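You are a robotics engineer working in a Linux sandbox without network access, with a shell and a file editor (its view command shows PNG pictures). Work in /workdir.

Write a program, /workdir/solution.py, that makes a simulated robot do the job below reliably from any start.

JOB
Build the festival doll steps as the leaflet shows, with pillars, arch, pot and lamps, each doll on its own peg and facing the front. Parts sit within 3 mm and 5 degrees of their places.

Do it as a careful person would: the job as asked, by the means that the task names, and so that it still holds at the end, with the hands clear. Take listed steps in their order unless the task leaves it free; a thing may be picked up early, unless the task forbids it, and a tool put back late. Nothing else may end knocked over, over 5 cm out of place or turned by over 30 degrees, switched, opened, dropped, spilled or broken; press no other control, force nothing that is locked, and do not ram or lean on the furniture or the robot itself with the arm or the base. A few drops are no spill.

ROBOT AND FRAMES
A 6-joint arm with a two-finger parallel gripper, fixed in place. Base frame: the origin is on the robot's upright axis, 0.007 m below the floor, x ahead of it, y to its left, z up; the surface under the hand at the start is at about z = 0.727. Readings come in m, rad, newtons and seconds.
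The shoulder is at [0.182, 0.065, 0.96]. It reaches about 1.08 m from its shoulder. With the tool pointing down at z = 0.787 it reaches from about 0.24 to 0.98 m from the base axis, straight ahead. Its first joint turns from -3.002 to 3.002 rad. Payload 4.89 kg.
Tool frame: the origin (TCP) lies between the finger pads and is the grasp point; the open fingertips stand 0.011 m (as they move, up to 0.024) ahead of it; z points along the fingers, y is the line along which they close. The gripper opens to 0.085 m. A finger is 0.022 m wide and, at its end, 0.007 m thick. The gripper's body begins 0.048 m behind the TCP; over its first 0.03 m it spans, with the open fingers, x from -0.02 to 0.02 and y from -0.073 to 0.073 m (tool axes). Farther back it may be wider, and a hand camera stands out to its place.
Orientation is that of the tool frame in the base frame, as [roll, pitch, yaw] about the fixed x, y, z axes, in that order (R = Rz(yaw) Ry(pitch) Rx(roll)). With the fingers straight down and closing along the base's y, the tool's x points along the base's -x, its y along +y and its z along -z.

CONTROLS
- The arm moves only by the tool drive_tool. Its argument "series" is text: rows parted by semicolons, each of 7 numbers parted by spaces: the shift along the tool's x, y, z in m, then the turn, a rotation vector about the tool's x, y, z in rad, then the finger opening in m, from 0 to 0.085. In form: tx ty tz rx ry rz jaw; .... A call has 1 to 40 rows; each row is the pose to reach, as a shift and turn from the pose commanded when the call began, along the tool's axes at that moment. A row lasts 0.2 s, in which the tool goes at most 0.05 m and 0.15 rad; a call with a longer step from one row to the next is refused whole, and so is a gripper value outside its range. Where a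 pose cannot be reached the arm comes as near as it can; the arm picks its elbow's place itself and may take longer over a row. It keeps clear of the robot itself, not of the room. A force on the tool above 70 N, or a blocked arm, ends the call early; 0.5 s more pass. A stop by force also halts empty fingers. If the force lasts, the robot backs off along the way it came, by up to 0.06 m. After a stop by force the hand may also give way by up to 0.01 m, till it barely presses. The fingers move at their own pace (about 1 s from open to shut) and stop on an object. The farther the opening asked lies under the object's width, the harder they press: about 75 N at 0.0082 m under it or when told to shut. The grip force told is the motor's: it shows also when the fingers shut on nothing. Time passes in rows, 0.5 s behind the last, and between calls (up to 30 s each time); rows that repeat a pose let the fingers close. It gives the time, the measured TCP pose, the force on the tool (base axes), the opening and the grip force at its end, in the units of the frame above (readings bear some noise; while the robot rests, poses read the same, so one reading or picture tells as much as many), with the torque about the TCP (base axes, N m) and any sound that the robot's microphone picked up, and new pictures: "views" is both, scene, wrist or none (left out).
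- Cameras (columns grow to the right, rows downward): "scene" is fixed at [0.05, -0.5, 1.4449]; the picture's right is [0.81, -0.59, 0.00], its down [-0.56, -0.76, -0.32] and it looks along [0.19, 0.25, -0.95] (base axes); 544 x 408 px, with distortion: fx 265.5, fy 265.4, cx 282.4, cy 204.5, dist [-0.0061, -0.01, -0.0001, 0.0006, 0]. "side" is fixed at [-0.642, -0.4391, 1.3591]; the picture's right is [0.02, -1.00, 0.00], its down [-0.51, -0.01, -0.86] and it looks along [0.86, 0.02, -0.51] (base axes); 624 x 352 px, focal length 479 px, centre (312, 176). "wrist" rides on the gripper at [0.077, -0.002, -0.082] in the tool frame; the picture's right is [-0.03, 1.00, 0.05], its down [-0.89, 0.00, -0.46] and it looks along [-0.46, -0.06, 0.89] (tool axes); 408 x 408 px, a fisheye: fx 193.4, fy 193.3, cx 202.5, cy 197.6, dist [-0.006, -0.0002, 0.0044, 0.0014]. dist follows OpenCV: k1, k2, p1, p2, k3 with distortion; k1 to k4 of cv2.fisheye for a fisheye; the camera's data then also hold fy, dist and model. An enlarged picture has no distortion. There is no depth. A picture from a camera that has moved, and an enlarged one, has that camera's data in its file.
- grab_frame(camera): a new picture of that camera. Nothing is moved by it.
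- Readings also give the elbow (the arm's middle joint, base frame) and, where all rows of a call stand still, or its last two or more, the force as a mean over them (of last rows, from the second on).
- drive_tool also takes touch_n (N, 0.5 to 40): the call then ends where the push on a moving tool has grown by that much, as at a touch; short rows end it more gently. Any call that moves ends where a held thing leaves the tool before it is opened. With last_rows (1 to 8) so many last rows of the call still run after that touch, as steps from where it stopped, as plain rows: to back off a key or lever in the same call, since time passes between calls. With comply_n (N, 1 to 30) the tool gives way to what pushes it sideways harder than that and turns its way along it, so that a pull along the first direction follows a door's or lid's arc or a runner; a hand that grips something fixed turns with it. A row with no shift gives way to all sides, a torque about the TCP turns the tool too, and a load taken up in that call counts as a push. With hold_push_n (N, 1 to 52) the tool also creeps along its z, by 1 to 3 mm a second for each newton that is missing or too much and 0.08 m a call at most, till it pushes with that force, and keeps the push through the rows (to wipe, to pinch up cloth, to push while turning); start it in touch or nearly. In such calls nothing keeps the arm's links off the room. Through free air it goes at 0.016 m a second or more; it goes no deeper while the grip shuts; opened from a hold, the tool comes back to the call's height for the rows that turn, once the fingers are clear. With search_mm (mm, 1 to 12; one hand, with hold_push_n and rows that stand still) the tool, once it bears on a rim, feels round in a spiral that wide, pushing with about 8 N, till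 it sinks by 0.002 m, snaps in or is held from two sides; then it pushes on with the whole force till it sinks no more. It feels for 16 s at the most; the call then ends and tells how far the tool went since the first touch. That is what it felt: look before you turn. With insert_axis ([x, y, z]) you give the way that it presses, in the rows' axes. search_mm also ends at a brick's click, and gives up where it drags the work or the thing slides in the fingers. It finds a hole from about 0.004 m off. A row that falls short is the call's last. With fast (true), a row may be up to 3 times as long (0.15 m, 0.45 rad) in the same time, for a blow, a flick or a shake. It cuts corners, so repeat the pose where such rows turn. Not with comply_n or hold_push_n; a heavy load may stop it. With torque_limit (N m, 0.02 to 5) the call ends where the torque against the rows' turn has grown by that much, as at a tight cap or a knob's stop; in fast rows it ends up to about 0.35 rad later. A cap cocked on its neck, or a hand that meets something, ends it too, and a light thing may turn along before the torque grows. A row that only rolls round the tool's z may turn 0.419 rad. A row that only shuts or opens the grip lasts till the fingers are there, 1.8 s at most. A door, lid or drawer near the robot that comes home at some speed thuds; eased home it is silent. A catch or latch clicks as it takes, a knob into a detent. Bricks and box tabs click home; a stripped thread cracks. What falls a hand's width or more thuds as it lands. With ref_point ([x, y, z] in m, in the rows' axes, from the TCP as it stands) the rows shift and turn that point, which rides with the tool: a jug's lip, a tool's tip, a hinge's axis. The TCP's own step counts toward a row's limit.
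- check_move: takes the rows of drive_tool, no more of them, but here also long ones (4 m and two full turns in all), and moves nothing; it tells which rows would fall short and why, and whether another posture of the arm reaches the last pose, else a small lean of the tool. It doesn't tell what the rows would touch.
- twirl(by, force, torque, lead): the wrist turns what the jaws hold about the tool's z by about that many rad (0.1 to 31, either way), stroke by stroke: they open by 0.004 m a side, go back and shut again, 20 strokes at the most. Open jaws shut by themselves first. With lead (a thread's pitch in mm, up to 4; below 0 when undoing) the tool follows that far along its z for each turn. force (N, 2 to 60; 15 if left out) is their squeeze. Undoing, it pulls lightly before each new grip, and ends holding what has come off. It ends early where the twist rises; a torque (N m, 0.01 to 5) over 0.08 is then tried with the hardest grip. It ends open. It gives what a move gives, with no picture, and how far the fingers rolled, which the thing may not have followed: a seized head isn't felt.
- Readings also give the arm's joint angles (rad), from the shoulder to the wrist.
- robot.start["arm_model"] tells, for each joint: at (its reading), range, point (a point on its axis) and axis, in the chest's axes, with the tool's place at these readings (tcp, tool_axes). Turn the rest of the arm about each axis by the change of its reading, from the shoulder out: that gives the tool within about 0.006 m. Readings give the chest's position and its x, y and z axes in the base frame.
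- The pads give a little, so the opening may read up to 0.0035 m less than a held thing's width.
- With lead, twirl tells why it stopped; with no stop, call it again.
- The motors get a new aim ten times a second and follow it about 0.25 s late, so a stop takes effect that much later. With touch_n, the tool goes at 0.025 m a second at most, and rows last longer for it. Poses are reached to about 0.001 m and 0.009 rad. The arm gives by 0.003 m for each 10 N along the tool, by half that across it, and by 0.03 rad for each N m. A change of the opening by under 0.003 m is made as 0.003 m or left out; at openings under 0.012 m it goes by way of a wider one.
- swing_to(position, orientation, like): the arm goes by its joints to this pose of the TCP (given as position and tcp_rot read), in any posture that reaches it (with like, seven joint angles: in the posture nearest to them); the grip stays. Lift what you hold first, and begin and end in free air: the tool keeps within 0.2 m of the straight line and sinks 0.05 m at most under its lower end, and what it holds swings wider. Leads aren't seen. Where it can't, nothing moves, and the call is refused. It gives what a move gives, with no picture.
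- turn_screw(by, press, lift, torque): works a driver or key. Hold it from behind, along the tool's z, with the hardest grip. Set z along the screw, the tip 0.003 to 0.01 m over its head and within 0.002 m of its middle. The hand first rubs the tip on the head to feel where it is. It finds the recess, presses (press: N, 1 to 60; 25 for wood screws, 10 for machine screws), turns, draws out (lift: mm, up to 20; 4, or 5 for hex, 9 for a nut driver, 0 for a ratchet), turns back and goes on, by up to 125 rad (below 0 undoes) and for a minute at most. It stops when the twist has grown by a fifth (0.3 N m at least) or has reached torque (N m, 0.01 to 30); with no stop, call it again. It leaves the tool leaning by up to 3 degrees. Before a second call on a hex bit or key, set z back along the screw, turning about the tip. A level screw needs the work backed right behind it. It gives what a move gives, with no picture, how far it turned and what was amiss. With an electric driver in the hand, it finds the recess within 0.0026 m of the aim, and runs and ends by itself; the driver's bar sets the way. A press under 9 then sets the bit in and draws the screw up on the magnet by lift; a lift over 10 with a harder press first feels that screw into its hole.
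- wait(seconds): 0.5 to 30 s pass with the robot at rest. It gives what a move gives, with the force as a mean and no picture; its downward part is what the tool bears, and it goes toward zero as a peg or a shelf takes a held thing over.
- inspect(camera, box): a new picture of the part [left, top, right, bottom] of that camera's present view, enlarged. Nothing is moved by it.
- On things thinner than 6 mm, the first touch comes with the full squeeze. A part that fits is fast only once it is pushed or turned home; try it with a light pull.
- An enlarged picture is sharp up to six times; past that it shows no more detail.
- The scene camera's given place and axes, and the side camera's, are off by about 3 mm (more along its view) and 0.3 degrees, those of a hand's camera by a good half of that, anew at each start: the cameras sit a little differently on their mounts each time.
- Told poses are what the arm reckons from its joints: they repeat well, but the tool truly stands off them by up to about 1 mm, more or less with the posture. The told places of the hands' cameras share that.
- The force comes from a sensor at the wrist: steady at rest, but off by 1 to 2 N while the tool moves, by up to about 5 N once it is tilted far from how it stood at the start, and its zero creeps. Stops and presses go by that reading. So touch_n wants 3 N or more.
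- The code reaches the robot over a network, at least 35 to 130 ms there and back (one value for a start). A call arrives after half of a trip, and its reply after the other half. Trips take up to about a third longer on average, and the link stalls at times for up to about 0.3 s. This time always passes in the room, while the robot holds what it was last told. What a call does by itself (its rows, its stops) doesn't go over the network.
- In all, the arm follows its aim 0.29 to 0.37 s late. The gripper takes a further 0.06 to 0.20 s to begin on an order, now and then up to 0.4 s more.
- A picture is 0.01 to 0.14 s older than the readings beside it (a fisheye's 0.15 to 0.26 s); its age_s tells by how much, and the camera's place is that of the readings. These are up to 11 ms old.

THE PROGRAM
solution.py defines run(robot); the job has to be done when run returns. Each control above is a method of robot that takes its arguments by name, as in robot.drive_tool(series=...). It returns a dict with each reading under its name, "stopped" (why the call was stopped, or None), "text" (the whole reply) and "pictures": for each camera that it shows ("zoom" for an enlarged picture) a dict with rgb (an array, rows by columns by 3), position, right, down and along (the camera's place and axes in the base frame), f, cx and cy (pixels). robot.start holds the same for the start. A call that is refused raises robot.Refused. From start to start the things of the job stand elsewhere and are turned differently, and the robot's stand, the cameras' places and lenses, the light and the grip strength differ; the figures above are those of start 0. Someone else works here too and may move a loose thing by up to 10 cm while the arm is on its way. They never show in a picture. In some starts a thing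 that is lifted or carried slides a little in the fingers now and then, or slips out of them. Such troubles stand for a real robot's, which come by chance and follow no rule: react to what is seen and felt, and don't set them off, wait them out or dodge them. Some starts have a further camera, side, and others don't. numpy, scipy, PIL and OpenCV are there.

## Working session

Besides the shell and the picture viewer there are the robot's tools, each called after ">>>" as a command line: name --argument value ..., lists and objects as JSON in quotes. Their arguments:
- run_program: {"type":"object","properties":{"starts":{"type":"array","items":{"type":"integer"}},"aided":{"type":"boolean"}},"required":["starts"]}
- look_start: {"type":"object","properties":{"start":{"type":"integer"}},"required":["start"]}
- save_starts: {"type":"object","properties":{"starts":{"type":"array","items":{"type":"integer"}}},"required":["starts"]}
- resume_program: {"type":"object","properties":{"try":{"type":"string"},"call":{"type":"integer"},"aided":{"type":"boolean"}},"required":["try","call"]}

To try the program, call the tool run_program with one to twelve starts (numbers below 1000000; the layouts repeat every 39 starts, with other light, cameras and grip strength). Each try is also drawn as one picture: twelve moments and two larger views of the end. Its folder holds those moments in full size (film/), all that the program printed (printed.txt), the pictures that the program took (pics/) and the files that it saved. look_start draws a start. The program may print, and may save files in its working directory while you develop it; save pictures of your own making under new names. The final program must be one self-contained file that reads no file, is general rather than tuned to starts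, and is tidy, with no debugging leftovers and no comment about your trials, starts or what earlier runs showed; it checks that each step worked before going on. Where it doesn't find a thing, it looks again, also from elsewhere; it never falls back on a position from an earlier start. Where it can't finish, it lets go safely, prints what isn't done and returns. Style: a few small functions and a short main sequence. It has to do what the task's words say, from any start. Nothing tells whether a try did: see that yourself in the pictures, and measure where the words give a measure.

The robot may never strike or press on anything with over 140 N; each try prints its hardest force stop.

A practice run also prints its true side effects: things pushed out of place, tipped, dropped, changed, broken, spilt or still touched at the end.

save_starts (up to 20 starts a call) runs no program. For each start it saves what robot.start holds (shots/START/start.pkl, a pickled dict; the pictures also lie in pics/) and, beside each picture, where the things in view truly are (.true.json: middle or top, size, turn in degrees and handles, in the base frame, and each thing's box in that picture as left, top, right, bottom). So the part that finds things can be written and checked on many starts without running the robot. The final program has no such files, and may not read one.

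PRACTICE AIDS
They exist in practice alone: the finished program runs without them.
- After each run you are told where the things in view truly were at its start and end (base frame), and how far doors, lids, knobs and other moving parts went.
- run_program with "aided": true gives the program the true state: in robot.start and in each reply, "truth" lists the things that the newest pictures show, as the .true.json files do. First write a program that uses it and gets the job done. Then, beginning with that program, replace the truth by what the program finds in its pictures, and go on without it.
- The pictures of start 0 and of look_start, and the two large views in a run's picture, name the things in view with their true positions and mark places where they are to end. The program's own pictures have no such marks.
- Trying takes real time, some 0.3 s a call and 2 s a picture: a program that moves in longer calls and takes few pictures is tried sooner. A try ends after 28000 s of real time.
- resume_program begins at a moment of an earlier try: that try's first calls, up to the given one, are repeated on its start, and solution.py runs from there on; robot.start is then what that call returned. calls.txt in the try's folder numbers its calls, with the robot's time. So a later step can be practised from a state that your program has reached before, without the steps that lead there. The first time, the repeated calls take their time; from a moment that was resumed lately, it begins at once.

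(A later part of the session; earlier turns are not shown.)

```bash
cd /workdir && ls && wc -l src/*.py && cat mk.sh && diff -r src src_050 | head -200
```

```text
__pycache__
dev
final_040.py
log.txt
mk.sh
pics
py
rec.pkl
runs
shots
solution.py
src
src_022
src_030
src_037
src_039
src_040
src_050
start0
v
   72 src/a_geo.py
  174 src/b_shapes.py
   83 src/c_kit.py
  148 src/d_see.py
  209 src/e_find.py
  159 src/f_arm.py
  289 src/g_bench.py
  383 src/h_build.py
 1517 total
cd /workdir; if [ "$1" = final ]; then cat src/*.py > solution.py; else cat src/*.py dev/hook.py > solution.py; fi; python3 -m py_compile solution.py
if [ "$1" = drop ]; then cat dev/drop.py >> solution.py; python3 -m py_compile solution.py; fi
diff -r src/h_build.py src_050/h_build.py
33c33
<     """Ways, as for grips, to take a fallen part from any direction."""
---
>     """Ways, as for grips, to take a fallen side or turned part from any direction."""
37,40d36
<     elif part.name == "tread":
<         spots = [(pose((x, 0, 5)), 48) for x in (50, 75, 25, 0)]
<     elif part.name == "arch":
<         spots = [(pose(23 * UP, roll=k * endwise), 46 if k else 12) for k in (0, -1, 1)]
50c46
<             for past in (0, -3, -6, -9) if part.shape.boxes else (8, 6, 4.5, 3):
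---
>             for past in (0, -3, -6) if part.shape.boxes else (8, 6, 4.5, 3):
106c102
<     odd = part.fallen() and (any_side or not (doll or part.name in ("tread", "arch")))
---
>     odd = part.fallen() and part.name not in ("tread", "arch") and (any_side or not doll)
213c209
<     bench.arm.settle(moved(goal, 0.012 * UP) @ inverse(bench.hold), bench.hold[:3, 3])
---
>     bench.arm.go(moved(goal, 0.012 * UP) @ inverse(bench.hold), step=0.008)
244,261d239
< def halfway_places(bench, part, spots):
<     """Where a fallen part may rest while the hand takes a new grip.
< 
<     The arch stands on end with its crest against the bottom tread, a tread stands on end, anything else lies.
<     """
<     length, half, height = part.shape.box[1] * part.size
<     if part.name == "arch":
<         return [bench.plinth.T @ pose(np.multiply((SLOT_X + STEPS[0][0] + 8, k * 110, 108), part.size), turn)
<                 @ pose((0, k * (39 + 6 * abs(turn)) * part.size, 0), -k * 90 * DEG, 90 * DEG)
<                 for turn in np.radians((0, -20, 20, -35, 35)) for k in (-1, 1)]
<     if part.name == "tread":
<         rests = [pose(length * UP, pitch=k * 90 * DEG) for k in (-1, 1)]
<     else:
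<         widest, roll = (11 * MM, 102) if isinstance(part.shape, Doll) or part.name == "pot" else (height / 2, 90)
<         rests = [pose(half * UP, roll=k * roll * DEG) @ pose(-widest * UP) for k in (-1, 1)]
<     return [spot @ rest for spot in spots for rest in rests]
< 
< 
263c241
<     """Poses for the part on the bare mat, the roomiest and nearest first: upright, then for a fallen part halfway."""
---
>     """Poses for the part on the bare mat, the roomiest and nearest first: upright, then for a fallen part lying."""
268,277c246,257
<     points = []
<     for point in bare[np.argsort(-worth)]:
<         if all(norm(point - other) > 0.05 for other in points):
<             points.append(point)
<     spots = [pose(point, heading(bench.mat) + yaw * DEG) for point in points[:4] for yaw in (45, 90, 0, 135, -45, -90)]
<     for place in spots + (halfway_places(bench, part, spots) if part.fallen() else []):
<         propped = part.name == "arch" and part.at(place).fallen()
<         near = bench.cloud(part, *(p for p in bench.parts if p.seat)) if propped else cloud
<         if part.shape.gap(apply(inverse(place), near) / part.size) > 8:
<             yield place
---
>     spots = []
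>     for spot in bare[np.argsort(-worth)]:
>         if all(norm(spot - other) > 0.05 for other in spots):
>             spots.append(spot)
>     _, half, height = part.shape.box[1] * part.size
>     widest, roll = (11 * MM, 102) if isinstance(part.shape, Doll) or part.name == "pot" else (height / 2, 90)
>     lying = [pose(half * UP, roll=side * roll * DEG) @ pose(-widest * UP) for side in (-1, 1) if part.fallen()]
>     for rests in ([pose()], lying):
>         for spot, yaw, rest in product(spots[:4], (45, 90, 0, 135, -45, -90), rests):
>             place = pose(spot, heading(bench.mat) + yaw * DEG) @ rest
>             if part.shape.gap(apply(inverse(place), cloud) / part.size) > 8:
>                 yield place
```

```bash
cd /workdir && cat src/h_build.py
```

```text
# ---------------------------------------------------------------- taking and setting parts

JAW_PLAY, LIGHT_SQUEEZE, SQUEEZE = 8 * MM, 3.5 * MM, 10 * MM
GRIPS = {  # where the fingertips go (x, z), their turn, the part's width there, and a cost that counts like room
    "side": [(-50, 90, 90, 50, 0)],
    "tread": [*((x, z, 0, 48, abs(x) / 10 + 1.5 * z) for x in range(-60, 61, 20) for z in (-5, -2, 2, 4.5)),
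              *((0, 11, turn, 6.6, 40) for turn in (0, 90))],
    "arch": [(0, 16, 0, 12, 0)], "pillar": [(0, 62, 0, 22, 0), (0, 72, 0, 22, 1)], "lamp": [(0, 16, 0, 23, 0)],
    "pot": [(0, 14, 0, 31, 0), (0, 18, 0, 31, 1)],
    **dict.fromkeys(("red", "green", "blue", "yellow", "pink", "orange"), [(0, 20, 0, 24.5, 0)]),
    **dict.fromkeys(("white", "purple"), [(0, 5, 0, 30, 0), (0, 7, 0, 30, 3), (0, 20, 0, 24.5, 8)])}

SLIDES = [  # how a held part may have moved: its rise and tip, the spread about them, and how doubtful that is
    (0, 0, None, 0),
    *((z, 0, leeway(0, 4, 0, 0), 0.06) for z in (6, -2, -8, -14, -20, -26)),
    *((z, tip, leeway(1, 3, 2, 0.5), 0.08) for z in (0, -5) for tip in (-6, -3, 0, 3, 6)),
    *((z, tip, leeway(3, 3, 4, 2), 0.15) for z in (0, -8, -16) for tip in (-12, 0, 12))]


def grips(part):
    """Ways to hold a part: the tool's pose in the part's axes, the width and the cost."""
    doll, leans = isinstance(part.shape, Doll), range(-40, 41, 10) if part.name == "tread" else (-15, 0, 15, 25)
    for x, z, turn, width, cost in GRIPS[part.name]:
        to_tcp = pose(-fingertips(width * part.size / MM) * MM * UP)
        for lean in leans if width > 10 else [0]:
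            rise = 11 * abs(np.sin(lean * DEG)) * bool(part.shape.boxes)
            tips = ((x, 0, z + rise) - toward(turn * DEG) * lean / 6) * part.size
            yield (hand_pose(tips, turn * DEG, lean * DEG) @ to_tcp, width * part.size,
                   (cost + abs(lean - 15 * doll) / 10) * MM)


def odd_grips(part):
    """Ways, as for grips, to take a fallen part from any direction."""
    height, endwise = part.shape.box[1, 2], 90 * DEG
    if part.name == "side":
        spots = [(pose((-50, 0, z), 90 * DEG), 50) for z in (104, 112)] + [(pose((67, 0, 21), roll=endwise), 42)]
    elif part.name == "tread":
        spots = [(pose((x, 0, 5)), 48) for x in (50, 75, 25, 0)]
    elif part.name == "arch":
        spots = [(pose(23 * UP, roll=k * endwise), 46 if k else 12) for k in (0, -1, 1)]
    elif part.name == "pillar":
        spots = [(pose(z * UP), width) for z, width in ((79, 22), (46, 20), (9, 22), (63, 17), (30, 17))]
    else:
        z, width = {"lamp": (28, 23), "pot": (20, 31)}.get(part.name, (15, 2 * part.shape.box[1, 0]))
        spots = [(pose(z * UP), width), (pose(height / 2 * UP, roll=endwise), height)]
    for k, (spot, width) in enumerate(spots):
        spot[:3, 3], width = spot[:3, 3] * part.size, width * part.size
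        hand = hand_shape(round((width + JAW_PLAY) / MM), True)
        for lean in np.outer((-1, 1), (43, 56, 68, 90, 115, 140)).flat:
            for past in (0, -3, -6, -9) if part.shape.boxes else (8, 6, 4.5, 3):
                grip = spot @ hand_pose((0, 0, 0), 0, lean * DEG) @ pose((past - fingertips(width / MM)) * MM * UP)
                if hand.gap(apply(inverse(grip), part.shape.cloud * part.size) / MM) > 1:
                    yield grip, width, 2 * (k - past) * MM


class Seat:
    """A part's place: on a point of one part that stands already, or across the points of two."""

    def __init__(self, plinth, bearers, point):
        self.plinth, self.bearers, self.point = plinth, bearers, np.array(point, float)
        cloud = bearers[0].shape.cloud
        self.depth = (cloud[norm((cloud - point)[:, :2], axis=1) < 5, 2].max() - point[2]) * plinth.size

    def pose(self):
        ends = np.array([bearer.outer(self.point) for bearer in self.bearers])
        x, y, _ = ends[-1] - ends[0]
        return pose(ends.mean(0), np.arctan2(y, x) if len(ends) > 1 else heading(self.plinth.T))

    def holds(self, part, slack):
        off = inverse(self.pose()) @ part.T
        turn = {"pillar": 0, "lamp": 0, "pot": 0, "tread": wrap(2 * heading(off)) / 2,
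                "arch": wrap(2 * heading(off)) / 2}.get(part.name, heading(off))
        return norm(off[:3, 3]) < 2.5 * MM and max(tilt(off), abs(turn)) < slack


def approach(T, distance):
    """The tool's pose so far before a grip: as nearly over it as the lie of the fingers allows."""
    return moved(T, distance * unit(UP - T[:3, 1] * T[2, 1]))


def merit(bench, part, T, width, cloud, odd):
    """How good a tool pose is for taking or leaving the part; odd grips that were tried before count less."""
    if abs(T[2, 1]) > 0.6 or not reachable(T):
        return -np.inf
    room = min(bench.room(T, width + JAW_PLAY, cloud), bench.elbow_room(moved(T, 0.09 * UP)))
    if room < (0.4 if part.shape.boxes or odd else 2) * MM:
        return -np.inf
    repeats = sum(norm((T - old)[:3, 3]) < 0.01 and abs(T[:, 1] @ old[:, 1]) > 0.9 for old in part.tried if odd)
    return min(room, 6 * MM) - (0.2 * abs(wrist(T)[1]) + 20 * abs(T[2, 1]) + 10 * repeats) * MM


def accessible(bench, T, width, cloud):
    """Whether the open hand can come down to a pose, with some reach to spare toward the robot's own body."""
    near = approach(T, 0.04)
    over, spare = moved(near, 0.1 * UP), -4 * MM * outward(T)
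    return (all(bench.room(P, width + JAW_PLAY, cloud) > 0 for P in way(T, near, 0.01) + way(near, over, 0.01))
            and all(bench.arm.in_reach(over, moved(T, spare))[-3:]))


def plan(bench, part, goal, any_side=False):
    """The roomiest grip that suits the part both where it is and at the goal, with its width, or None.

    The axes of a part that is alike from several sides are turned to the side by which it is to be held.
    """
    cloud, found, doll = bench.cloud(part), [], isinstance(part.shape, Doll)
    odd = part.fallen() and (any_side or not (doll or part.name in ("tread", "arch")))
    yaws = np.arange(-60, 61, 10) if doll and not any_side else np.arange(-180, 180, 180 if part.shape.boxes else 10)
    for grip, width, cost in odd_grips(part) if odd else grips(part):
        turned = [grip @ pose(yaw=yaw * DEG) if part.name == "side" else pose(yaw=yaw * DEG) @ grip for yaw in yaws]
        here = np.array([merit(bench, part, part.T @ G, width, cloud, odd) for G in turned])
        if here.max() == -np.inf:
            continue
        there = np.array([merit(bench, part, goal @ G, width, cloud, odd) for G in turned])
        if part.name == "side" or (doll and not odd):
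            scores = here + there - cost - np.tanh(abs(yaws) / 60) * 3 * MM
            found += [(score, G, G, width) for score, G in zip(scores, turned)]
        else:
            found += [(here[k] + there.max() - cost, turned[k], turned[there.argmax()], width)
                      for k in (here.argmax(), here.argmax() - len(yaws) // 2)]
    found = sorted((f for f in found if f[0] > -np.inf), key=lambda f: -f[0])
    for _, here, there, width in found[:16] + found[16::len(found) // 24 + 1]:
        if all(accessible(bench, T, width, cloud) for T in (part.T @ here, goal @ there)):
            part.T = part.T @ here @ inverse(there)
            return there, width
    return None


def pick(bench, part, grip, width):
    """Takes the part, after a last look at it and at its neighbours."""
    arm, near = bench.arm, approach(part.T @ grip, 0.04)
    clear = max(part.outline()[:, 2].max() + 0.04, bench.mat[2, 3] + 0.125, near[2, 3])
    above = bench.lifted(moved(near, (clear - near[2, 3]) * UP), bench.cloud(part))
    bench.travel(above)
    view = arm.look(ring(*part.T[:3, 3], 0.11))
    for doubtful in bench.missing([view]):
        bench.examine(doubtful)
        bench.travel(above)
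    fit(part, [view], leeway(1, 0, 0, 0.3), 2 * MM, bench.others(part))
    goal, bench.opening = part.T @ grip, width + JAW_PLAY
    part.tried.append(goal)
    arm.grip(bench.opening)
    if not arm.feel(approach(goal, 0.04), goal):
        arm.settle(goal, (0, 0, 0.015))
    elif norm((arm.T - goal)[:3, 3]) < 6 * MM:
        arm.go(approach(arm.T, 3 * MM))
    else:
        raise Trouble(f"the fingers met something on the way to the {part.name}")
    if part.name == "tread" and width > SQUEEZE:  # eased off the battens, which a hard grip would force it against
        arm.grip(width - LIGHT_SQUEEZE)
        hold = inverse(arm.T) @ part.T
        arm.go(moved(arm.T, 2 * MM * UP))
        part.T = arm.T @ hold
    arm.grip(max(width - SQUEEZE, 0))
    if abs(arm.width - width) > 4 * MM:
        raise Trouble(f"the {part.name} is not in the fingers")
    bench.held, bench.hold, bench.taken_from, part.dropped = part, inverse(arm.T) @ part.T, part.T, False
    arm.go(moved(arm.T, 0.04 * UP), step=0.008)


def measure_hold(bench, also=()):
    """Looks how the part sits in the fingers, in which it may have slid; returns the view.

    One picture hardly tells depth, so a slide is believed only where it fits plainly better than none.
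    """
    arm, part, others, found = bench.arm, bench.held, bench.others(bench.held), []
    view = arm.look(np.vstack([part.outline(), *also]))
    for z, tip, spread, doubt in SLIDES:
        twin = part.at(moved(arm.T @ pose(pitch=tip * DEG) @ bench.hold, z * MM * UP))
        if spread:
            fit(twin, [view], spread, 5 * MM, others)
        rough = twin.T
        fit(twin, [view], leeway(1, 0, 0.5, 0.5), 3 * MM, others)
        cost = doubt / (2 if part.name == "arch" else 1) + 40 * abs((twin.T - rough)[:, 3] @ arm.T[:, 0])
        found.append((agreement(twin, view, others) - cost, twin.T))
    quality, T = max(found, key=lambda f: f[0])
    if quality < 0.35:
        raise Trouble(f"the {part.name} is not to be seen in the fingers")
    part.T, bench.hold = T, inverse(arm.T) @ T
    return view


def insert(bench, seat):
    """Lowers the held part a little in front of its seat, clear of the step behind, then onto the seat."""
    arm, front = bench.arm, 3 * MM * bench.plinth.T[:3, 0]
    low, high = (seat.depth + 4 * MM) * UP, (seat.depth + 0.03) * UP
    bench.travel(moved(seat.pose(), high + front) @ inverse(bench.hold))
    for nudge in (np.zeros(3), np.zeros(3), *(1.5 * MM * toward(heading(arm.T) + np.arange(4) * 90 * DEG))):
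        view = measure_hold(bench, ring(*seat.pose()[:3, 3], 0.035))
        if 0 < max([fit(b, [view], leeway(0.7, 0, 0, 0.2), 2 * MM, bench.others(b)) for b in seat.bearers]) < 0.3:
            raise Trouble(f"the seat of the {bench.held.name} is not where it was")
        goal = moved(seat.pose(), nudge) @ inverse(bench.hold)
        if not arm.feel(moved(goal, low + front)):
            arm.settle(moved(goal, low), bench.hold[:3, 3])
            arm.press(low[2])
            measure_hold(bench)
            proud = (bench.held.outline() - bench.held.at(seat.pose()).outline())[:, 2].max()
            if proud < np.clip(seat.depth / 2 - 0.5 * MM, 3 * MM, 5 * MM):
                return
        arm.go(moved(arm.T, (goal - arm.T)[2, 3] * UP + high), moved(goal, high + front), step=0.008)
    raise Trouble(f"the {bench.held.name} does not go home")


def release(bench):
    arm, cloud = bench.arm, bench.cloud()
    bench.held = None
    arm.grip(max(arm.jaw, bench.opening))
    arm.go(bench.lifted(arm.T, cloud), step=0.015)


def set_down(bench, goal):
    bench.travel(moved(goal, 0.03 * UP) @ inverse(bench.hold))
    measure_hold(bench)
    bench.arm.settle(moved(goal, 0.012 * UP) @ inverse(bench.hold), bench.hold[:3, 3])
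    bench.arm.feel(moved(bench.arm.T, -0.022 * UP), force=4, step=MM)
    release(bench)


def let_go(bench):
    """Frees the hand after a mishap; a part that it still holds goes back to where it was taken."""
    for _ in range(2):
        bench.arm.grip(bench.arm.jaw)
        if bench.held and bench.arm.squeezes():
            try:
                set_down(bench, bench.taken_from)
            except Trouble as trouble:
                print("While putting a part back:", trouble)
    part = bench.held
    release(bench)
    if part:
        part.dropped = True
        part.lose()


def recover(bench, seat):
    """After a mishap: frees the hand, and looks anew where the loose parts and the seat are."""
    let_go(bench)
    bench.find_lost()
    bench.follow_plinth()
    if len(seat.bearers) > 1:
        for bearer in seat.bearers:
            bench.examine(bearer)


def halfway_places(bench, part, spots):
    """Where a fallen part may rest while the hand takes a new grip.

    The arch stands on end with its crest against the bottom tread, a tread stands on end, anything else lies.
    """
    length, half, height = part.shape.box[1] * part.size
    if part.name == "arch":
        return [bench.plinth.T @ pose(np.multiply((SLOT_X + STEPS[0][0] + 8, k * 110, 108), part.size), turn)
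                @ pose((0, k * (39 + 6 * abs(turn)) * part.size, 0), -k * 90 * DEG, 90 * DEG)
                for turn in np.radians((0, -20, 20, -35, 35)) for k in (-1, 1)]
    if part.name == "tread":
        rests = [pose(length * UP, pitch=k * 90 * DEG) for k in (-1, 1)]
    else:
        widest, roll = (11 * MM, 102) if isinstance(part.shape, Doll) or part.name == "pot" else (height / 2, 90)
        rests = [pose(half * UP, roll=k * roll * DEG) @ pose(-widest * UP) for k in (-1, 1)]
    return [spot @ rest for spot in spots for rest in rests]


def free_places(bench, part):
    """Poses for the part on the bare mat, the roomiest and nearest first: upright, then for a fallen part halfway."""
    bare, radius = Survey(bench.scan(bench.stations(), [0]), bench.mat, MAT + 0.02).bare_spots()
    cloud = bench.cloud(part)
    room = np.minimum(cdist(bare[:, :2], cloud[:, :2]).min(1), 0.09) + np.minimum(radius, 0.05)
    worth = room - 0.05 * norm(bare - part.T[:3, 3], axis=1)
    points = []
    for point in bare[np.argsort(-worth)]:
        if all(norm(point - other) > 0.05 for other in points):
            points.append(point)
    spots = [pose(point, heading(bench.mat) + yaw * DEG) for point in points[:4] for yaw in (45, 90, 0, 135, -45, -90)]
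    for place in spots + (halfway_places(bench, part, spots) if part.fallen() else []):
        propped = part.name == "arch" and part.at(place).fallen()
        near = bench.cloud(part, *(p for p in bench.parts if p.seat)) if propped else cloud
        if part.shape.gap(apply(inverse(place), near) / part.size) > 8:
            yield place


def turn_aside(bench, part, seat):
    """Sets a part down where it can then be taken the way that its seat needs, or at least be stood up."""
    was, fallen = part.T, part.fallen()
    for place in free_places(bench, part) if plan(bench, part, was, any_side=True) else ():
        part.T = place
        if part.fallen():
            upright = pose((*place[:2, 3], bench.mat[2, 3]))
            onward = plan(bench, part, upright, any_side=True) or plan(bench, part, seat.pose())
        else:
            onward = fallen or plan(bench, part, seat.pose())
        part.T = was
        if onward and (grip := plan(bench, part, place, any_side=True)):
            pick(bench, part, *grip)
            return set_down(bench, place)
    raise Trouble(f"there is no room to take the {part.name}")


def bring(bench, part, seat, slack=3 * DEG):
    """Brings a part to its seat, until it is seen to sit there."""
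    part.seat, upset, troubles = None, part.T is None, []
    for _ in range(12):
        try:
            if upset:
                recover(bench, seat)
                upset = False
            if part.T is None:
                break
            bench.examine(part)
            if seat.holds(part, slack) and not part.dropped:
                part.seat = seat
                return part
            if grip := plan(bench, part, seat.pose()):
                pick(bench, part, *grip)
                insert(bench, seat)
                release(bench)
            else:
                turn_aside(bench, part, seat)
        except (Trouble, bench.arm.robot.Refused) as trouble:
            if troubles.count(str(trouble)) == 2:
                raise
            print("Trying again:", trouble)
            troubles.append(str(trouble))
            upset = True
    raise Trouble(f"the {part.name} " + ("was not found" if part.T is None else "could not be set in its place"))


def put(bench, name, bearers, point):
    """Sets the loose part of that name which is easiest to take."""
    def ease(part):
        if part.T is None:
            return -1
        cloud = bench.cloud(part)
        return max(min(bench.room(part.T @ grip, width + JAW_PLAY, cloud), 2 * MM) - cost
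                   for grip, width, cost in grips(part))

    part = max((p for p in bench.parts if p.name == name and not p.seat), key=ease)
    return bring(bench, part, Seat(bench.plinth, bearers, point))


def put_row(bench, tread, *names):
    """Fills a tread's pegs, named from left to right; what needs the widest grip goes first."""
    for name in sorted(names, key=lambda name: -GRIPS[name][0][3] - (name == names[1])):
        put(bench, name, [tread], ((names.index(name) - 1) * DOLL_PITCH, 0, TREAD_TOP))


def build(bench):
    """The leaflet's steps, in their order; left and right are as seen from the front."""
    sides = [put(bench, "side", [bench.plinth], (SLOT_X, y, PLINTH_TOP - SLOT_DEPTH)) for y in (-SPAN, SPAN)]
    bottom, middle, top = [put(bench, "tread", sides, (x, 0, z)) for x, z in STEPS]
    put_row(bench, top, "red", "pot", "green")
    x, z = STEPS[-1]
    pillars = [put(bench, "pillar", [side], (x, 0, z + TREAD_TOP)) for side in sides]
    put(bench, "arch", pillars, (0, 0, PILLAR_TOP))
    put_row(bench, middle, "blue", "pink", "yellow")
    put_row(bench, bottom, "white", "orange", "purple")
    for y in (-LAMP_Y, LAMP_Y):
        put(bench, "lamp", [bench.plinth], (LAMP_X, y, PLINTH_TOP))


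def check(bench):
    """Looks once more at the parts that bear no others, and sets right any that has shifted."""
    for part in bench.parts[1:]:
        if not any(part in other.seat.bearers for other in bench.parts[1:]):
            bring(bench, part, part.seat, 4 * DEG)


def stand_clear(bench):
    with suppress(Trouble, bench.arm.robot.Refused):
        if bench.mat is not None:
            let_go(bench)
            bench.travel(moved(bench.arm.T, 0.15 * UP))


def run(robot):
    bench = Bench(robot)
    try:
        bench.take_stock()
        build(bench)
        check(bench)
        print("The doll steps are built.")
    except (Trouble, robot.Refused) as trouble:
        print(f"Not finished: {trouble}. Not in place:", ", ".join(p.name for p in bench.parts[1:] if not p.seat))
    finally:
        stand_clear(bench)
```

```bash
cd /workdir && cat src/f_arm.py src/g_bench.py
```

```text
# ---------------------------------------------------------------- the arm

OPEN, FIRST_AXIS, LINK_RADII = 0.085, np.array([0.06, 0, 0.96]), (0.06, 0.06, 0.065, 0.075, 0.09)


def hand_pose(at, yaw, lean=0.0):
    """The tool pointing down, with its camera on the side of yaw and leaning that way."""
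    return pose(at, yaw, lean, np.pi)


def outward(T):
    """The level direction from the arm's first axis to a pose."""
    return unit((T[:3, 3] - FIRST_AXIS) * (1, 1, 0))


def wrist(T):
    """For a tool pose: the angles of the first and last joint, and the middles of the wrist's links."""
    last = T[:3, 3] - 0.242 * T[:3, 2]
    x, y, _ = last - FIRST_AXIS
    swing = np.arctan2(y, x) - np.arcsin(min(0.134 / np.hypot(x, y), 1))
    across = toward(swing + np.pi / 2)
    back = unit(np.cross(across, T[:3, 2]))
    roll = np.arctan2(np.cross(back, T[:3, 0]) @ T[:3, 2], back @ T[:3, 0])
    links = np.array([(0, 0), (0.06, 0), (0.12, 0), (0.1, -0.07), (0.1, -0.14)]) @ [back, across]
    return swing, roll, last + links


def elbow(T):
    """Where the upper arm ends at a tool pose, as seen from above."""
    swing, _, links = wrist(T)
    out, high = (links[-1] - FIRST_AXIS) @ np.transpose([toward(swing), UP])
    far = np.hypot(out, high)
    rise = np.arctan2(high, out) + np.arccos(min((0.425 ** 2 - 0.392 ** 2 + far ** 2) / (0.85 * far), 1))
    return FIRST_AXIS + 0.425 * np.cos(rise) * toward(swing) + 0.134 * toward(swing + np.pi / 2)


def reachable(T):
    """Whether the pose points downward, is within the joints' ranges and keeps the forearm off the robot's mast."""
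    if tilt(T) < 110 * DEG:
        return False
    swing, roll, links = wrist(T)
    return swing > -1.84 and abs(roll) < 2.98 and 0.22 < norm((links[0] - FIRST_AXIS)[:2]) < 0.86


def way(A, B, step):
    """Poses on the straight way from A to B, turning the way round that the last joint allows."""
    (swing_a, roll_a, _), (swing_b, roll_b, _) = wrist(A), wrist(B)
    by_joints = (swing_b - swing_a) - (roll_b - roll_a)
    yaw = UP * (by_joints + wrap(heading(B) - heading(A) - by_joints))
    shift, lean = B[:3, 3] - A[:3, 3], turn_between(A, moved(B, turn=-yaw))
    n = int(max(norm(shift) / step, (norm(yaw) + norm(lean)) / 0.14)) + 1
    return [moved(moved(A, shift * t, lean * t), turn=yaw * t) for t in np.arange(1, n + 1) / n]


def in_steps(change, step):
    return np.fix(change / step + 0.42 * np.sign(change)) * step


class Arm:
    def __init__(self, robot):
        self.robot, self.jaw, self.lens = robot, OPEN, np.zeros(7)
        self.read(robot.start)
        self.fisheye = View(robot.start["pictures"]["wrist"])
        self.mount = inverse(self.T) @ self.fisheye.T

    def read(self, reply):
        self.T, self.width = pose(reply["position"], *reply["tcp_rot"][::-1]), reply["width"]
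        self.force = np.array(reply["ft_force"])
        return reply.get("stopped")

    def series(self, origin, poses):
        rows, turn = [], np.zeros(3)
        for step in inverse(origin) @ poses:
            short = turn_between(np.eye(4), step)
            turn = min(short, short - 2 * np.pi * unit(short), key=lambda t: norm(t - turn))
            rows.append(" ".join(f"{value:.6f}" for value in (*step[:3, 3], *turn, self.jaw)))
        return "; ".join(rows)

    def rows(self, goals, step=0.048):
        return [T for A, B in zip((self.T, *goals), goals) for T in way(A, B, step)]

    def in_reach(self, *goals):
        """For each step of the straight way from goal to goal, whether the arm would get there."""
        poses = self.rows(goals)
        poses = poses[::-(len(poses) // 40 + 1)][::-1]
        verdict = self.robot.check_move(series=self.series(self.T, poses)).get("would fall short", "")
        short = re.findall(r"\d+", verdict.partition("(")[0])
        return [str(k + 1) not in short for k in range(len(poses))]

    def drive(self, poses, **options):
        """Runs through the poses; returns why the arm stopped short, if it did."""
        origin = self.T
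        while poses:
            turns = np.cumsum([norm(turn_between(A, B)) for A, B in zip([origin, *poses], poses[:40])])
            n = int((turns < 3).sum())
            stopped = self.read(self.robot.drive_tool(series=self.series(origin, poses[:n]), **options))
            if stopped and "left the tool" in stopped:
                raise Trouble("the part slipped out of the fingers")
            if stopped:
                return stopped
            origin, poses = poses[n - 1], poses[n:]
        return None

    def go(self, *goals, step=0.048):
        """Goes straight from goal to goal through free air."""
        stopped = self.drive(self.rows(goals, step) + [goals[-1]] * 2)
        if stopped:
            raise Trouble(f"the arm stopped: {stopped}")
        if norm(self.force) > 15:
            raise Trouble("the hand met something")
        if norm((goals[-1] - self.T)[:3, 3]) > 0.01 or norm(turn_between(self.T, goals[-1])) > 0.05:
            raise Trouble("the arm fell short of its goal")

    def settle(self, goal, point=(0, 0, 0)):
        """Brings a point of the tool as near to its goal as the arm's steps (1 mm, 0.5 degrees) allow."""
        for _ in range(3):
            turned = moved(self.T, turn=in_steps(turn_between(self.T, goal), 0.5 * DEG))
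            aim = moved(turned, in_steps(apply(goal, point) - apply(turned, point), MM))
            if not np.allclose(aim, self.T):
                self.go(aim, step=0.01)

    def feel(self, *goals, force=6, step=4 * MM):
        """Goes slowly from goal to goal, or until the tool meets that force."""
        return self.drive(self.rows(goals, step), touch_n=force)

    def press(self, depth):
        """Goes down until the held part bears, giving way to the chamfers that it meets."""
        floor = self.T[2, 3] - depth
        self.feel(moved(self.T, -(depth + 4 * MM) * UP), force=4, step=MM)
        for _ in range(3):
            z = self.T[2, 3]
            if z > floor + MM:
                self.drive(way(self.T, moved(self.T, (floor - 4 * MM - z) * UP), 0.5 * MM), touch_n=15, comply_n=1)
            if self.T[2, 3] > z - 0.7 * MM:
                return

    def grip(self, opening):
        self.jaw = opening
        self.drive([self.T] * 3)

    def squeezes(self):
        return self.width > self.jaw + 2.5 * MM

    def look(self, points):
        """An enlarged picture of the hand's camera that takes in these points."""
        c = apply(inverse(self.T @ self.mount), points)
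        flat = np.clip(c[:, :2] / np.maximum(c[:, 2:], 0.01), -1, 1)
        half = np.clip(0.55 * np.ptp(flat, axis=0).max(), 0.17, 0.85)
        ends = np.clip((flat.min(0) + flat.max(0)) / 2, half - 1, 1 - half) + [[-half], [half]]
        box = self.fisheye.centre + self.fisheye.f * np.arctan(norm(ends, axis=1))[:, None] * unit(ends)
        reply = self.robot.inspect(camera="wrist", box=box.round().astype(int).ravel().tolist())
        return View(reply["pictures"]["zoom"], self.lens, Body(hand_shape(round(self.width / MM)), self.T))

    def viewpoint(self, target, distance, yaw, slant, lean=0.0):
        """The tool pose from which the camera sees the target from the side of yaw, at a slant from above."""
        T = hand_pose(target + distance * (np.sin(slant) * toward(yaw) + np.cos(slant) * UP), yaw, lean)
        return moved(T, -T[:3, :3] @ self.mount[:3, 3])


# ---------------------------------------------------------------- what stands where

ELBOW_ROOM = 0.58  # how far from the mat's middle the elbow may stand out into the unseen room behind the robot


class Part(Body):
    def __init__(self, name, T=None, size=KIT_SIZE):
        super().__init__(KIT[name], T, size)
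        self.name, self.seat, self.last, self.dropped, self.tried = name, None, None, False, []
        self.palette, self.least_match = dict(PALETTE), 0.11

    def at(self, T):
        """A twin of the part at that pose."""
        twin = copy(self)
        twin.T = T
        return twin

    def learn_colours(self, views, others):
        colours, names = seen_colours(self, views, others)
        self.palette.update({name: np.median(colours[names == name], 0) for name in set(names)})
        self.least_match = 0.155

    def lose(self):
        self.T, self.last = None, self.at(self.T)

    def outline(self):
        return self.outer(self.shape.corners)

    def overlaps(self, body):
        core = self.outer([self.shape.box.mean(0) * (1, 1, k) for k in (0.4, 0.8)])
        return body.shape.gap(body.inner(core)) < 1

    def fallen(self):
        return tilt(self.T) > 25 * DEG


class Bench:
    """The parts on the mat, and the moves and looks that keep clear of them."""

    def __init__(self, robot):
        self.arm, self.opening = Arm(robot), OPEN
        self.mat = self.held = self.hold = self.taken_from = None
        self.parts = [Part(name) for name in KIT for _ in range(COUNTS.get(name, 1))]
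        self.plinth, self.rack, self.leaflet = self.parts[0], Body(RACK), Body(LEAFLET_ROOM)

    def others(self, *skip):
        if self.held:
            self.held.T = self.arm.T @ self.hold
        return [b for b in (self.rack, *self.parts) if b.T is not None and b not in skip]

    def lost(self):
        return [part for part in self.parts if part.T is None]

    def last_seen(self):
        return [part.last for part in self.lost() if part.last]

    def cloud(self, *skip):
        """Points on all that is to be kept clear of; a lost part may still be near where it was."""
        return np.vstack([b.outer(b.shape.cloud) for b in (self.leaflet, *self.others(*skip), *self.last_seen())])

    def room(self, T, opening, cloud):
        """The least gap that hand and wrist leave at a pose."""
        hand, links = hand_shape(round(opening / MM), True), wrist(T)[2]
        high = cloud[cloud[:, 2] > links[:, 2].min() - 0.12]
        return min(hand.gap(apply(inverse(T), cloud) / MM) * MM, (cdist(high, links) - LINK_RADII).min(initial=1),
                   min(apply(T, hand.corners * MM)[:, 2].min(), links[:, 2].min() - 0.065) - self.mat[2, 3])

    def elbow_room(self, T):
        return ELBOW_ROOM - apply(inverse(self.mat), elbow(T))[1]

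    def passable(self, T, cloud):
        if self.held and self.held.shape.gap(apply(inverse(T @ self.hold), cloud) / self.held.size) < 29:
            return False
        openings = [self.arm.width] + [OPEN] * (not self.held and self.arm.width < OPEN - MM)
        return all(self.room(T, opening, cloud) > 15 * MM for opening in openings)

    def lifted(self, T, cloud):
        """The lowest pose at or over T where the hand, with what it holds, is well clear of everything."""
        while not self.passable(T, cloud):
            T = moved(T, 0.015 * UP)
        return T

    def route(self, goal):
        """A low, free way to the goal, bowed outward or inward if need be; None if the arm can't go there."""
        start, cloud = self.arm.T, self.cloud(self.held)
        floor = np.median([start[2, 3], goal[2, 3], self.mat[2, 3] + 0.15])
        if self.held:
            floor = self.mat[2, 3] + 0.27 if self.lost() else min(start[2, 3], goal[2, 3])
        A, B = (moved(T, (floor - T[2, 3]) * UP) for T in (start, goal))
        straight = [A, *way(A, B, 0.035)]
        middle = straight[len(straight) // 2]
        for bow in (0, 0.06, 0.12, 0.2, -0.1, -0.2):
            bend = moved(middle, bow * outward(middle))
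            line = [start, *way(A, bend, 0.036), *way(bend, B, 0.036)[:-1], goal]
            heights, k = np.array([self.lifted(T, cloud)[2, 3] for T in line]), np.arange(len(line))
            heights = (heights - 0.03 * np.maximum(abs(k - k[:, None]) - 1, 0)).max(1)
            line = [moved(T, (z - T[2, 3]) * UP) for T, z in zip(line, heights)]
            poses = [line[0], *line, line[-1], goal]
            roomy = min(map(self.elbow_room, poses)) > min(self.elbow_room(line[0]) - 0.01, 0)
            if roomy and all(self.arm.in_reach(*poses)):
                return poses
        return None

    def travel(self, goal):
        route = self.route(goal)
        if route is None:
            raise Trouble("there is no free way")
        self.arm.go(*route)

    def watch(self, points, yaw, slant=40 * DEG, distance=0.24, lean=0.0, screens=()):
        """Looks at the points from the side of yaw, or from the nearest side that is free and not behind a screen."""
        def usable(T):
            return (reachable(T) and self.elbow_room(T) > 0.01 and self.passable(T, cloud)
                    and not any(body.hides(target[None], (T @ self.arm.mount)[:3, 3]) for body in screens))

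        target, cloud = (points.min(0) + points.max(0)) / 2, self.cloud(self.held)
        changes = product(np.arange(-12, 12) * 15 * DEG, np.arange(0, 0.25, 0.04))
        poses = (self.arm.viewpoint(target, distance + more, yaw + turn, slant, lean)
                 for turn, more in sorted(changes, key=lambda c: abs(c[0]) + 8 * c[1]))
        for T in islice(filter(usable, poses), 20):
            if route := self.route(T):
                self.arm.go(*route)
                return self.arm.look(points)
        raise Trouble("there is no free place to look from")

    def set_mat(self, T):
        """Takes this as the mat's pose, with y toward the robot, and leaves room for the leaflet behind it."""
        self.mat = T @ pose(yaw=np.pi * (T[:2, 1] @ T[:2, 3] > 0))
        self.leaflet.T = self.mat @ pose((0, -MAT[1] / 2 - 0.07, 0), roll=0.25)

    def stations(self):
        return list(apply(self.mat, [(x, 0, 0) for x in (-0.29, -0.1, 0.1, 0.29)]))

    def scan(self, places, turns):
        """Pictures of these places: at a slant from the robot's side, so turned; for turn 0, from above."""
        self.arm.jaw = OPEN
        return [self.watch(ring(x, y, self.mat[2, 3], 0.19), heading(self.mat) + (90 + turn) * DEG,
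                           (25 if turn else -5) * DEG, 0.37, (10 if turn else -15) * DEG)
                for turn in turns for x, y, _ in places[::1 if turn else -1]]

    def plinth_guesses(self, views):
        survey = Survey(views, self.mat, MAT + 0.14, 4 * MM)
        return [self.plinth.at(T) for yaw in range(0, 360, 90)
                for T in survey.sweep(self.plinth, pose(), np.arange(yaw, yaw + 90, 3) * DEG, 2)]

    def calibrate(self, views):
        """Measures the plinth from all round, and by it the kit's size and the camera's true place."""
        plinth, home = self.plinth, wrist(hand_pose(self.plinth.T[:3, 3], 0))[0] + np.pi
        more = [self.watch(plinth.outline(), home + turn * DEG, (lean + 15) * DEG, 0.3, lean * DEG)
                for turn, lean in zip(range(-135, 141, 55), (20, -20) * 3)]
        for _ in range(2):
            fit(plinth, views + more, leeway(3, 5, 0, 1) + [0.02] + [3 * MM] * 3 + [0.004] * 3 + [0], 5 * MM,
                lens=self.arm.lens)
        for part in self.parts:
            part.size = plinth.size
        mat = find_mat(views)
        self.set_mat(moved(mat, (plinth.T[2, 3] - mat[2, 3]) * UP))

    def sunk(self, part):
        """Whether the part would reach into the table or the plinth."""
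        points, core = part.outer(part.shape.cloud), self.plinth.shape.boxes[0] + [[3], [-3]]
        under = points[:, 2] < self.mat[2, 3] - 0.01
        return under.mean() > 0.05 or not box_gap(core, self.plinth.inner(points)).all()

    def match(self, part, views, spread, reach=6 * MM):
        """Fits a part to the views, and tells how well its edges and colours agree with them; over 1 counts as seen."""
        others, views = self.others(part), [view for view in views if view.shows(part.outline()).any()]
        if any(map(part.overlaps, others)) or colour_match(part, views, others) < 0.12:
            return 0.0
        quality, colour = fit(part, views, spread, reach, others), colour_match(part, views, others)
        colour = min(12 * colour, 2.45) if part.shape.boxes else colour / part.least_match
        shown = sum(view.shows(part.outer(part.shape.skin[0][::3]), others).mean() for view in views)
        return quality ** 2 * colour * min(shown / 1.5, 1) * (not self.sunk(part))

    def standing_guesses(self, survey, part):
        """Places where something like this part stands on the mat, or for a tread lies on the battens."""
        side, tread = part.name == "side", part.name == "tread"
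        yaws = np.arange(0, 360 if side else 180, 2) * DEG if part.shape.boxes else [0]
        rests = [pose(8 * part.size * UP, pitch=a * DEG) for a in (0, -5, 5)] if tread else [pose()]
        return [part.at(T) for rest in rests for T in survey.sweep(part, rest, yaws, 30 if side else 12)]

    def identify(self, guesses, views, spread):
        """Shares the guessed places out among the lost parts, so that all together they match best."""
        scores = {guess: self.match(guess, views, spread) * (1 + 0.05 * guess.T[2, 2]) for guess in guesses}
        guesses, places = sorted((g for g in guesses if scores[g] > 0.5), key=scores.get, reverse=True), {}
        for guess in guesses:
            places.setdefault(next(filter(guess.overlaps, places), guess), {}).setdefault(guess.name, guess)
        table = [[rivals.get(part.name) for rivals in places.values()] for part in self.lost()] or [[]]
        pairs = linear_sum_assignment([[scores.get(guess, 0) ** 0.5 for guess in row] for row in table], maximize=True)
        chosen = [table[i][j] for i, j in zip(*pairs)]
        for guess in sorted(guesses, key=lambda g: g not in chosen):
            part = next((p for p in self.lost() if p.name == guess.name), None)
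            if part and self.match(guess, views, spread, 3 * MM) > 1:
                part.T = guess.T

    def find_standing(self, survey):
        for kind in ("side", "tread", "arch", None):
            lost = [p for p in self.lost() if (p.name if p.shape.boxes else None) == kind]
            guesses = [g for part in {p.name: p for p in lost}.values() for g in self.standing_guesses(survey, part)]
            self.identify(guesses, survey.views, leeway(4, 1, 3 * (kind == "tread"), 2))
            if kind == "side" and sum(p.T is not None for p in lost) == 2:
                self.rack.T = moved(lost[0].T, (lost[1].T - lost[0].T)[:3, 3] / 2)

    def take_stock(self):
        """Finds the mat, the plinth on it, and then the loose parts."""
        views, spread = [], leeway(5, 8, 0, 3) + [0.03] + [0] * 7
        for turn in (30, 60, 45):
            scene = self.arm.robot.grab_frame(camera="scene")["pictures"]["scene"]
            self.set_mat(find_mat([View(scene), *views]))
            views = self.scan(self.stations(), (-turn, 0, turn))
            quality, plinth = max(((fit(g, views, spread, 12 * MM, lens=self.arm.lens), g)
                                   for g in self.plinth_guesses(views)), key=lambda f: f[0], default=(0, None))
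            if quality > 0.42:
                self.plinth.T, self.plinth.size = plinth.T, plinth.size
                self.calibrate(views)
                self.find_standing(Survey(views, self.mat, MAT + 0.2))
                for part in self.others(self.rack):
                    part.learn_colours(views, self.others(part))
                return self.find_lost()
        raise Trouble("the plinth was not found")

    def missing(self, views):
        """The loose parts that these views should show, and don't."""
        gone = []
        for part in self.parts[1:]:
            if part.T is not None and not part.seat:
                others, twin = self.others(part), part.at(part.T)
                showing = [view for view in views if view.shows(part.outer(part.shape.cloud[::7]), others).mean() > 0.6]
                if showing and fit(twin, showing, leeway(1, 0.5, 0.5, 0.5), 2 * MM, others) < 0.35:
                    gone.append(part)
        return gone

    def search(self, place):
        """Looks for the lost parts round a place, where they may stand or lie anyhow."""
        views, centre = self.scan([place], (-90, -40, 0, 40, 90)), np.r_[place[:2], self.mat[2, 3]]
        for part in self.missing(views):
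            part.lose()
        survey = Survey(views, pose(centre), (0.4, 0.4))
        guesses = [p.at(moved(p.T, -fall * MM * UP)) for p in self.last_seen() for fall in range(0, 61, 5)]
        ground = np.vstack([*survey.grid[::2, ::2], self.cloud()])
        ground = ground[norm(ground - centre, axis=1) < 0.2]
        for part in self.lost():
            guesses += self.standing_guesses(survey, part)
            guesses += [part.at(T) for T in hunt(part, views, self.others(), ground)]
        self.identify(guesses, views, leeway(4, 4, 4, 4))

    def find_lost(self):
        """Searches where the lost parts were last, then all over the mat, then farther off."""
        last = [part.outline().mean(0) for part in self.last_seen()]
        stations = sorted(self.stations(), key=lambda place: sum(norm(place - at) for at in last))
        for place in last + stations + [p for at in last for p in ring(*at, 0.16, 5)[1:]]:
            if self.lost():
                with suppress(Trouble):
                    self.search(place)

    def follow_plinth(self):
        """Looks whether the plinth has been moved, with all that is built on it."""
        views, back = self.scan([self.plinth.T[:3, 3]], (-60, 0, 60)), inverse(self.plinth.T)
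        built = sorted((p for p in self.parts if p.seat), key=lambda p: p.T[2, 3])
        for guess in (self.plinth.at(self.plinth.T), *self.plinth_guesses(views)):
            twins = [p.at(guess.T @ back @ p.T) for p in built]
            if fit(guess, views, leeway(3, 0, 0, 1), 8 * MM, twins) > 0.65:
                self.plinth.T = guess.T
                for part in built:
                    part.T = guess.T @ back @ part.T
                    if not part.seat.holds(part, 5 * DEG):
                        part.T = part.seat.pose()
                return

    def examine(self, part):
        """Measures a part from two sides, a doll also from its front."""
        yaws, views, others, doll = [], [], self.others(part), isinstance(part.shape, Doll)
        spread = leeway(3, 2, 3 if part.shape.boxes or part.fallen() else 1, 3)
        yaw, self.arm.jaw = heading(self.arm.T), OPEN
        while len(views) < 2 or (doll and len(views) < 3 and abs(wrap(yaw - np.array(yaws))).min() > 30 * DEG):
            if part.shape.boxes:
                views.append(self.watch(part.outline(), yaw, 35 * DEG, 0.27, 15 * DEG))
            else:
                views.append(self.watch(part.outline(), yaw, (28 if part.fallen() else 40) * DEG, screens=others))
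            yaws.append(heading(self.arm.T))
            if fit(part, views, spread, 6 * MM, others) < 0.5 and not part.seat:
                part.lose()
                raise Trouble(f"the {part.name} is not where it was")
            if doll:
                find_facing(part, views, others)
            front = wrap(heading(part.T) - yaws[-1]) if doll else wrist(self.arm.T)[1] / 9
            yaw = yaws[-1] + (np.copysign(max(abs(front), 45 * DEG), front) if len(views) < 2 else front)
```

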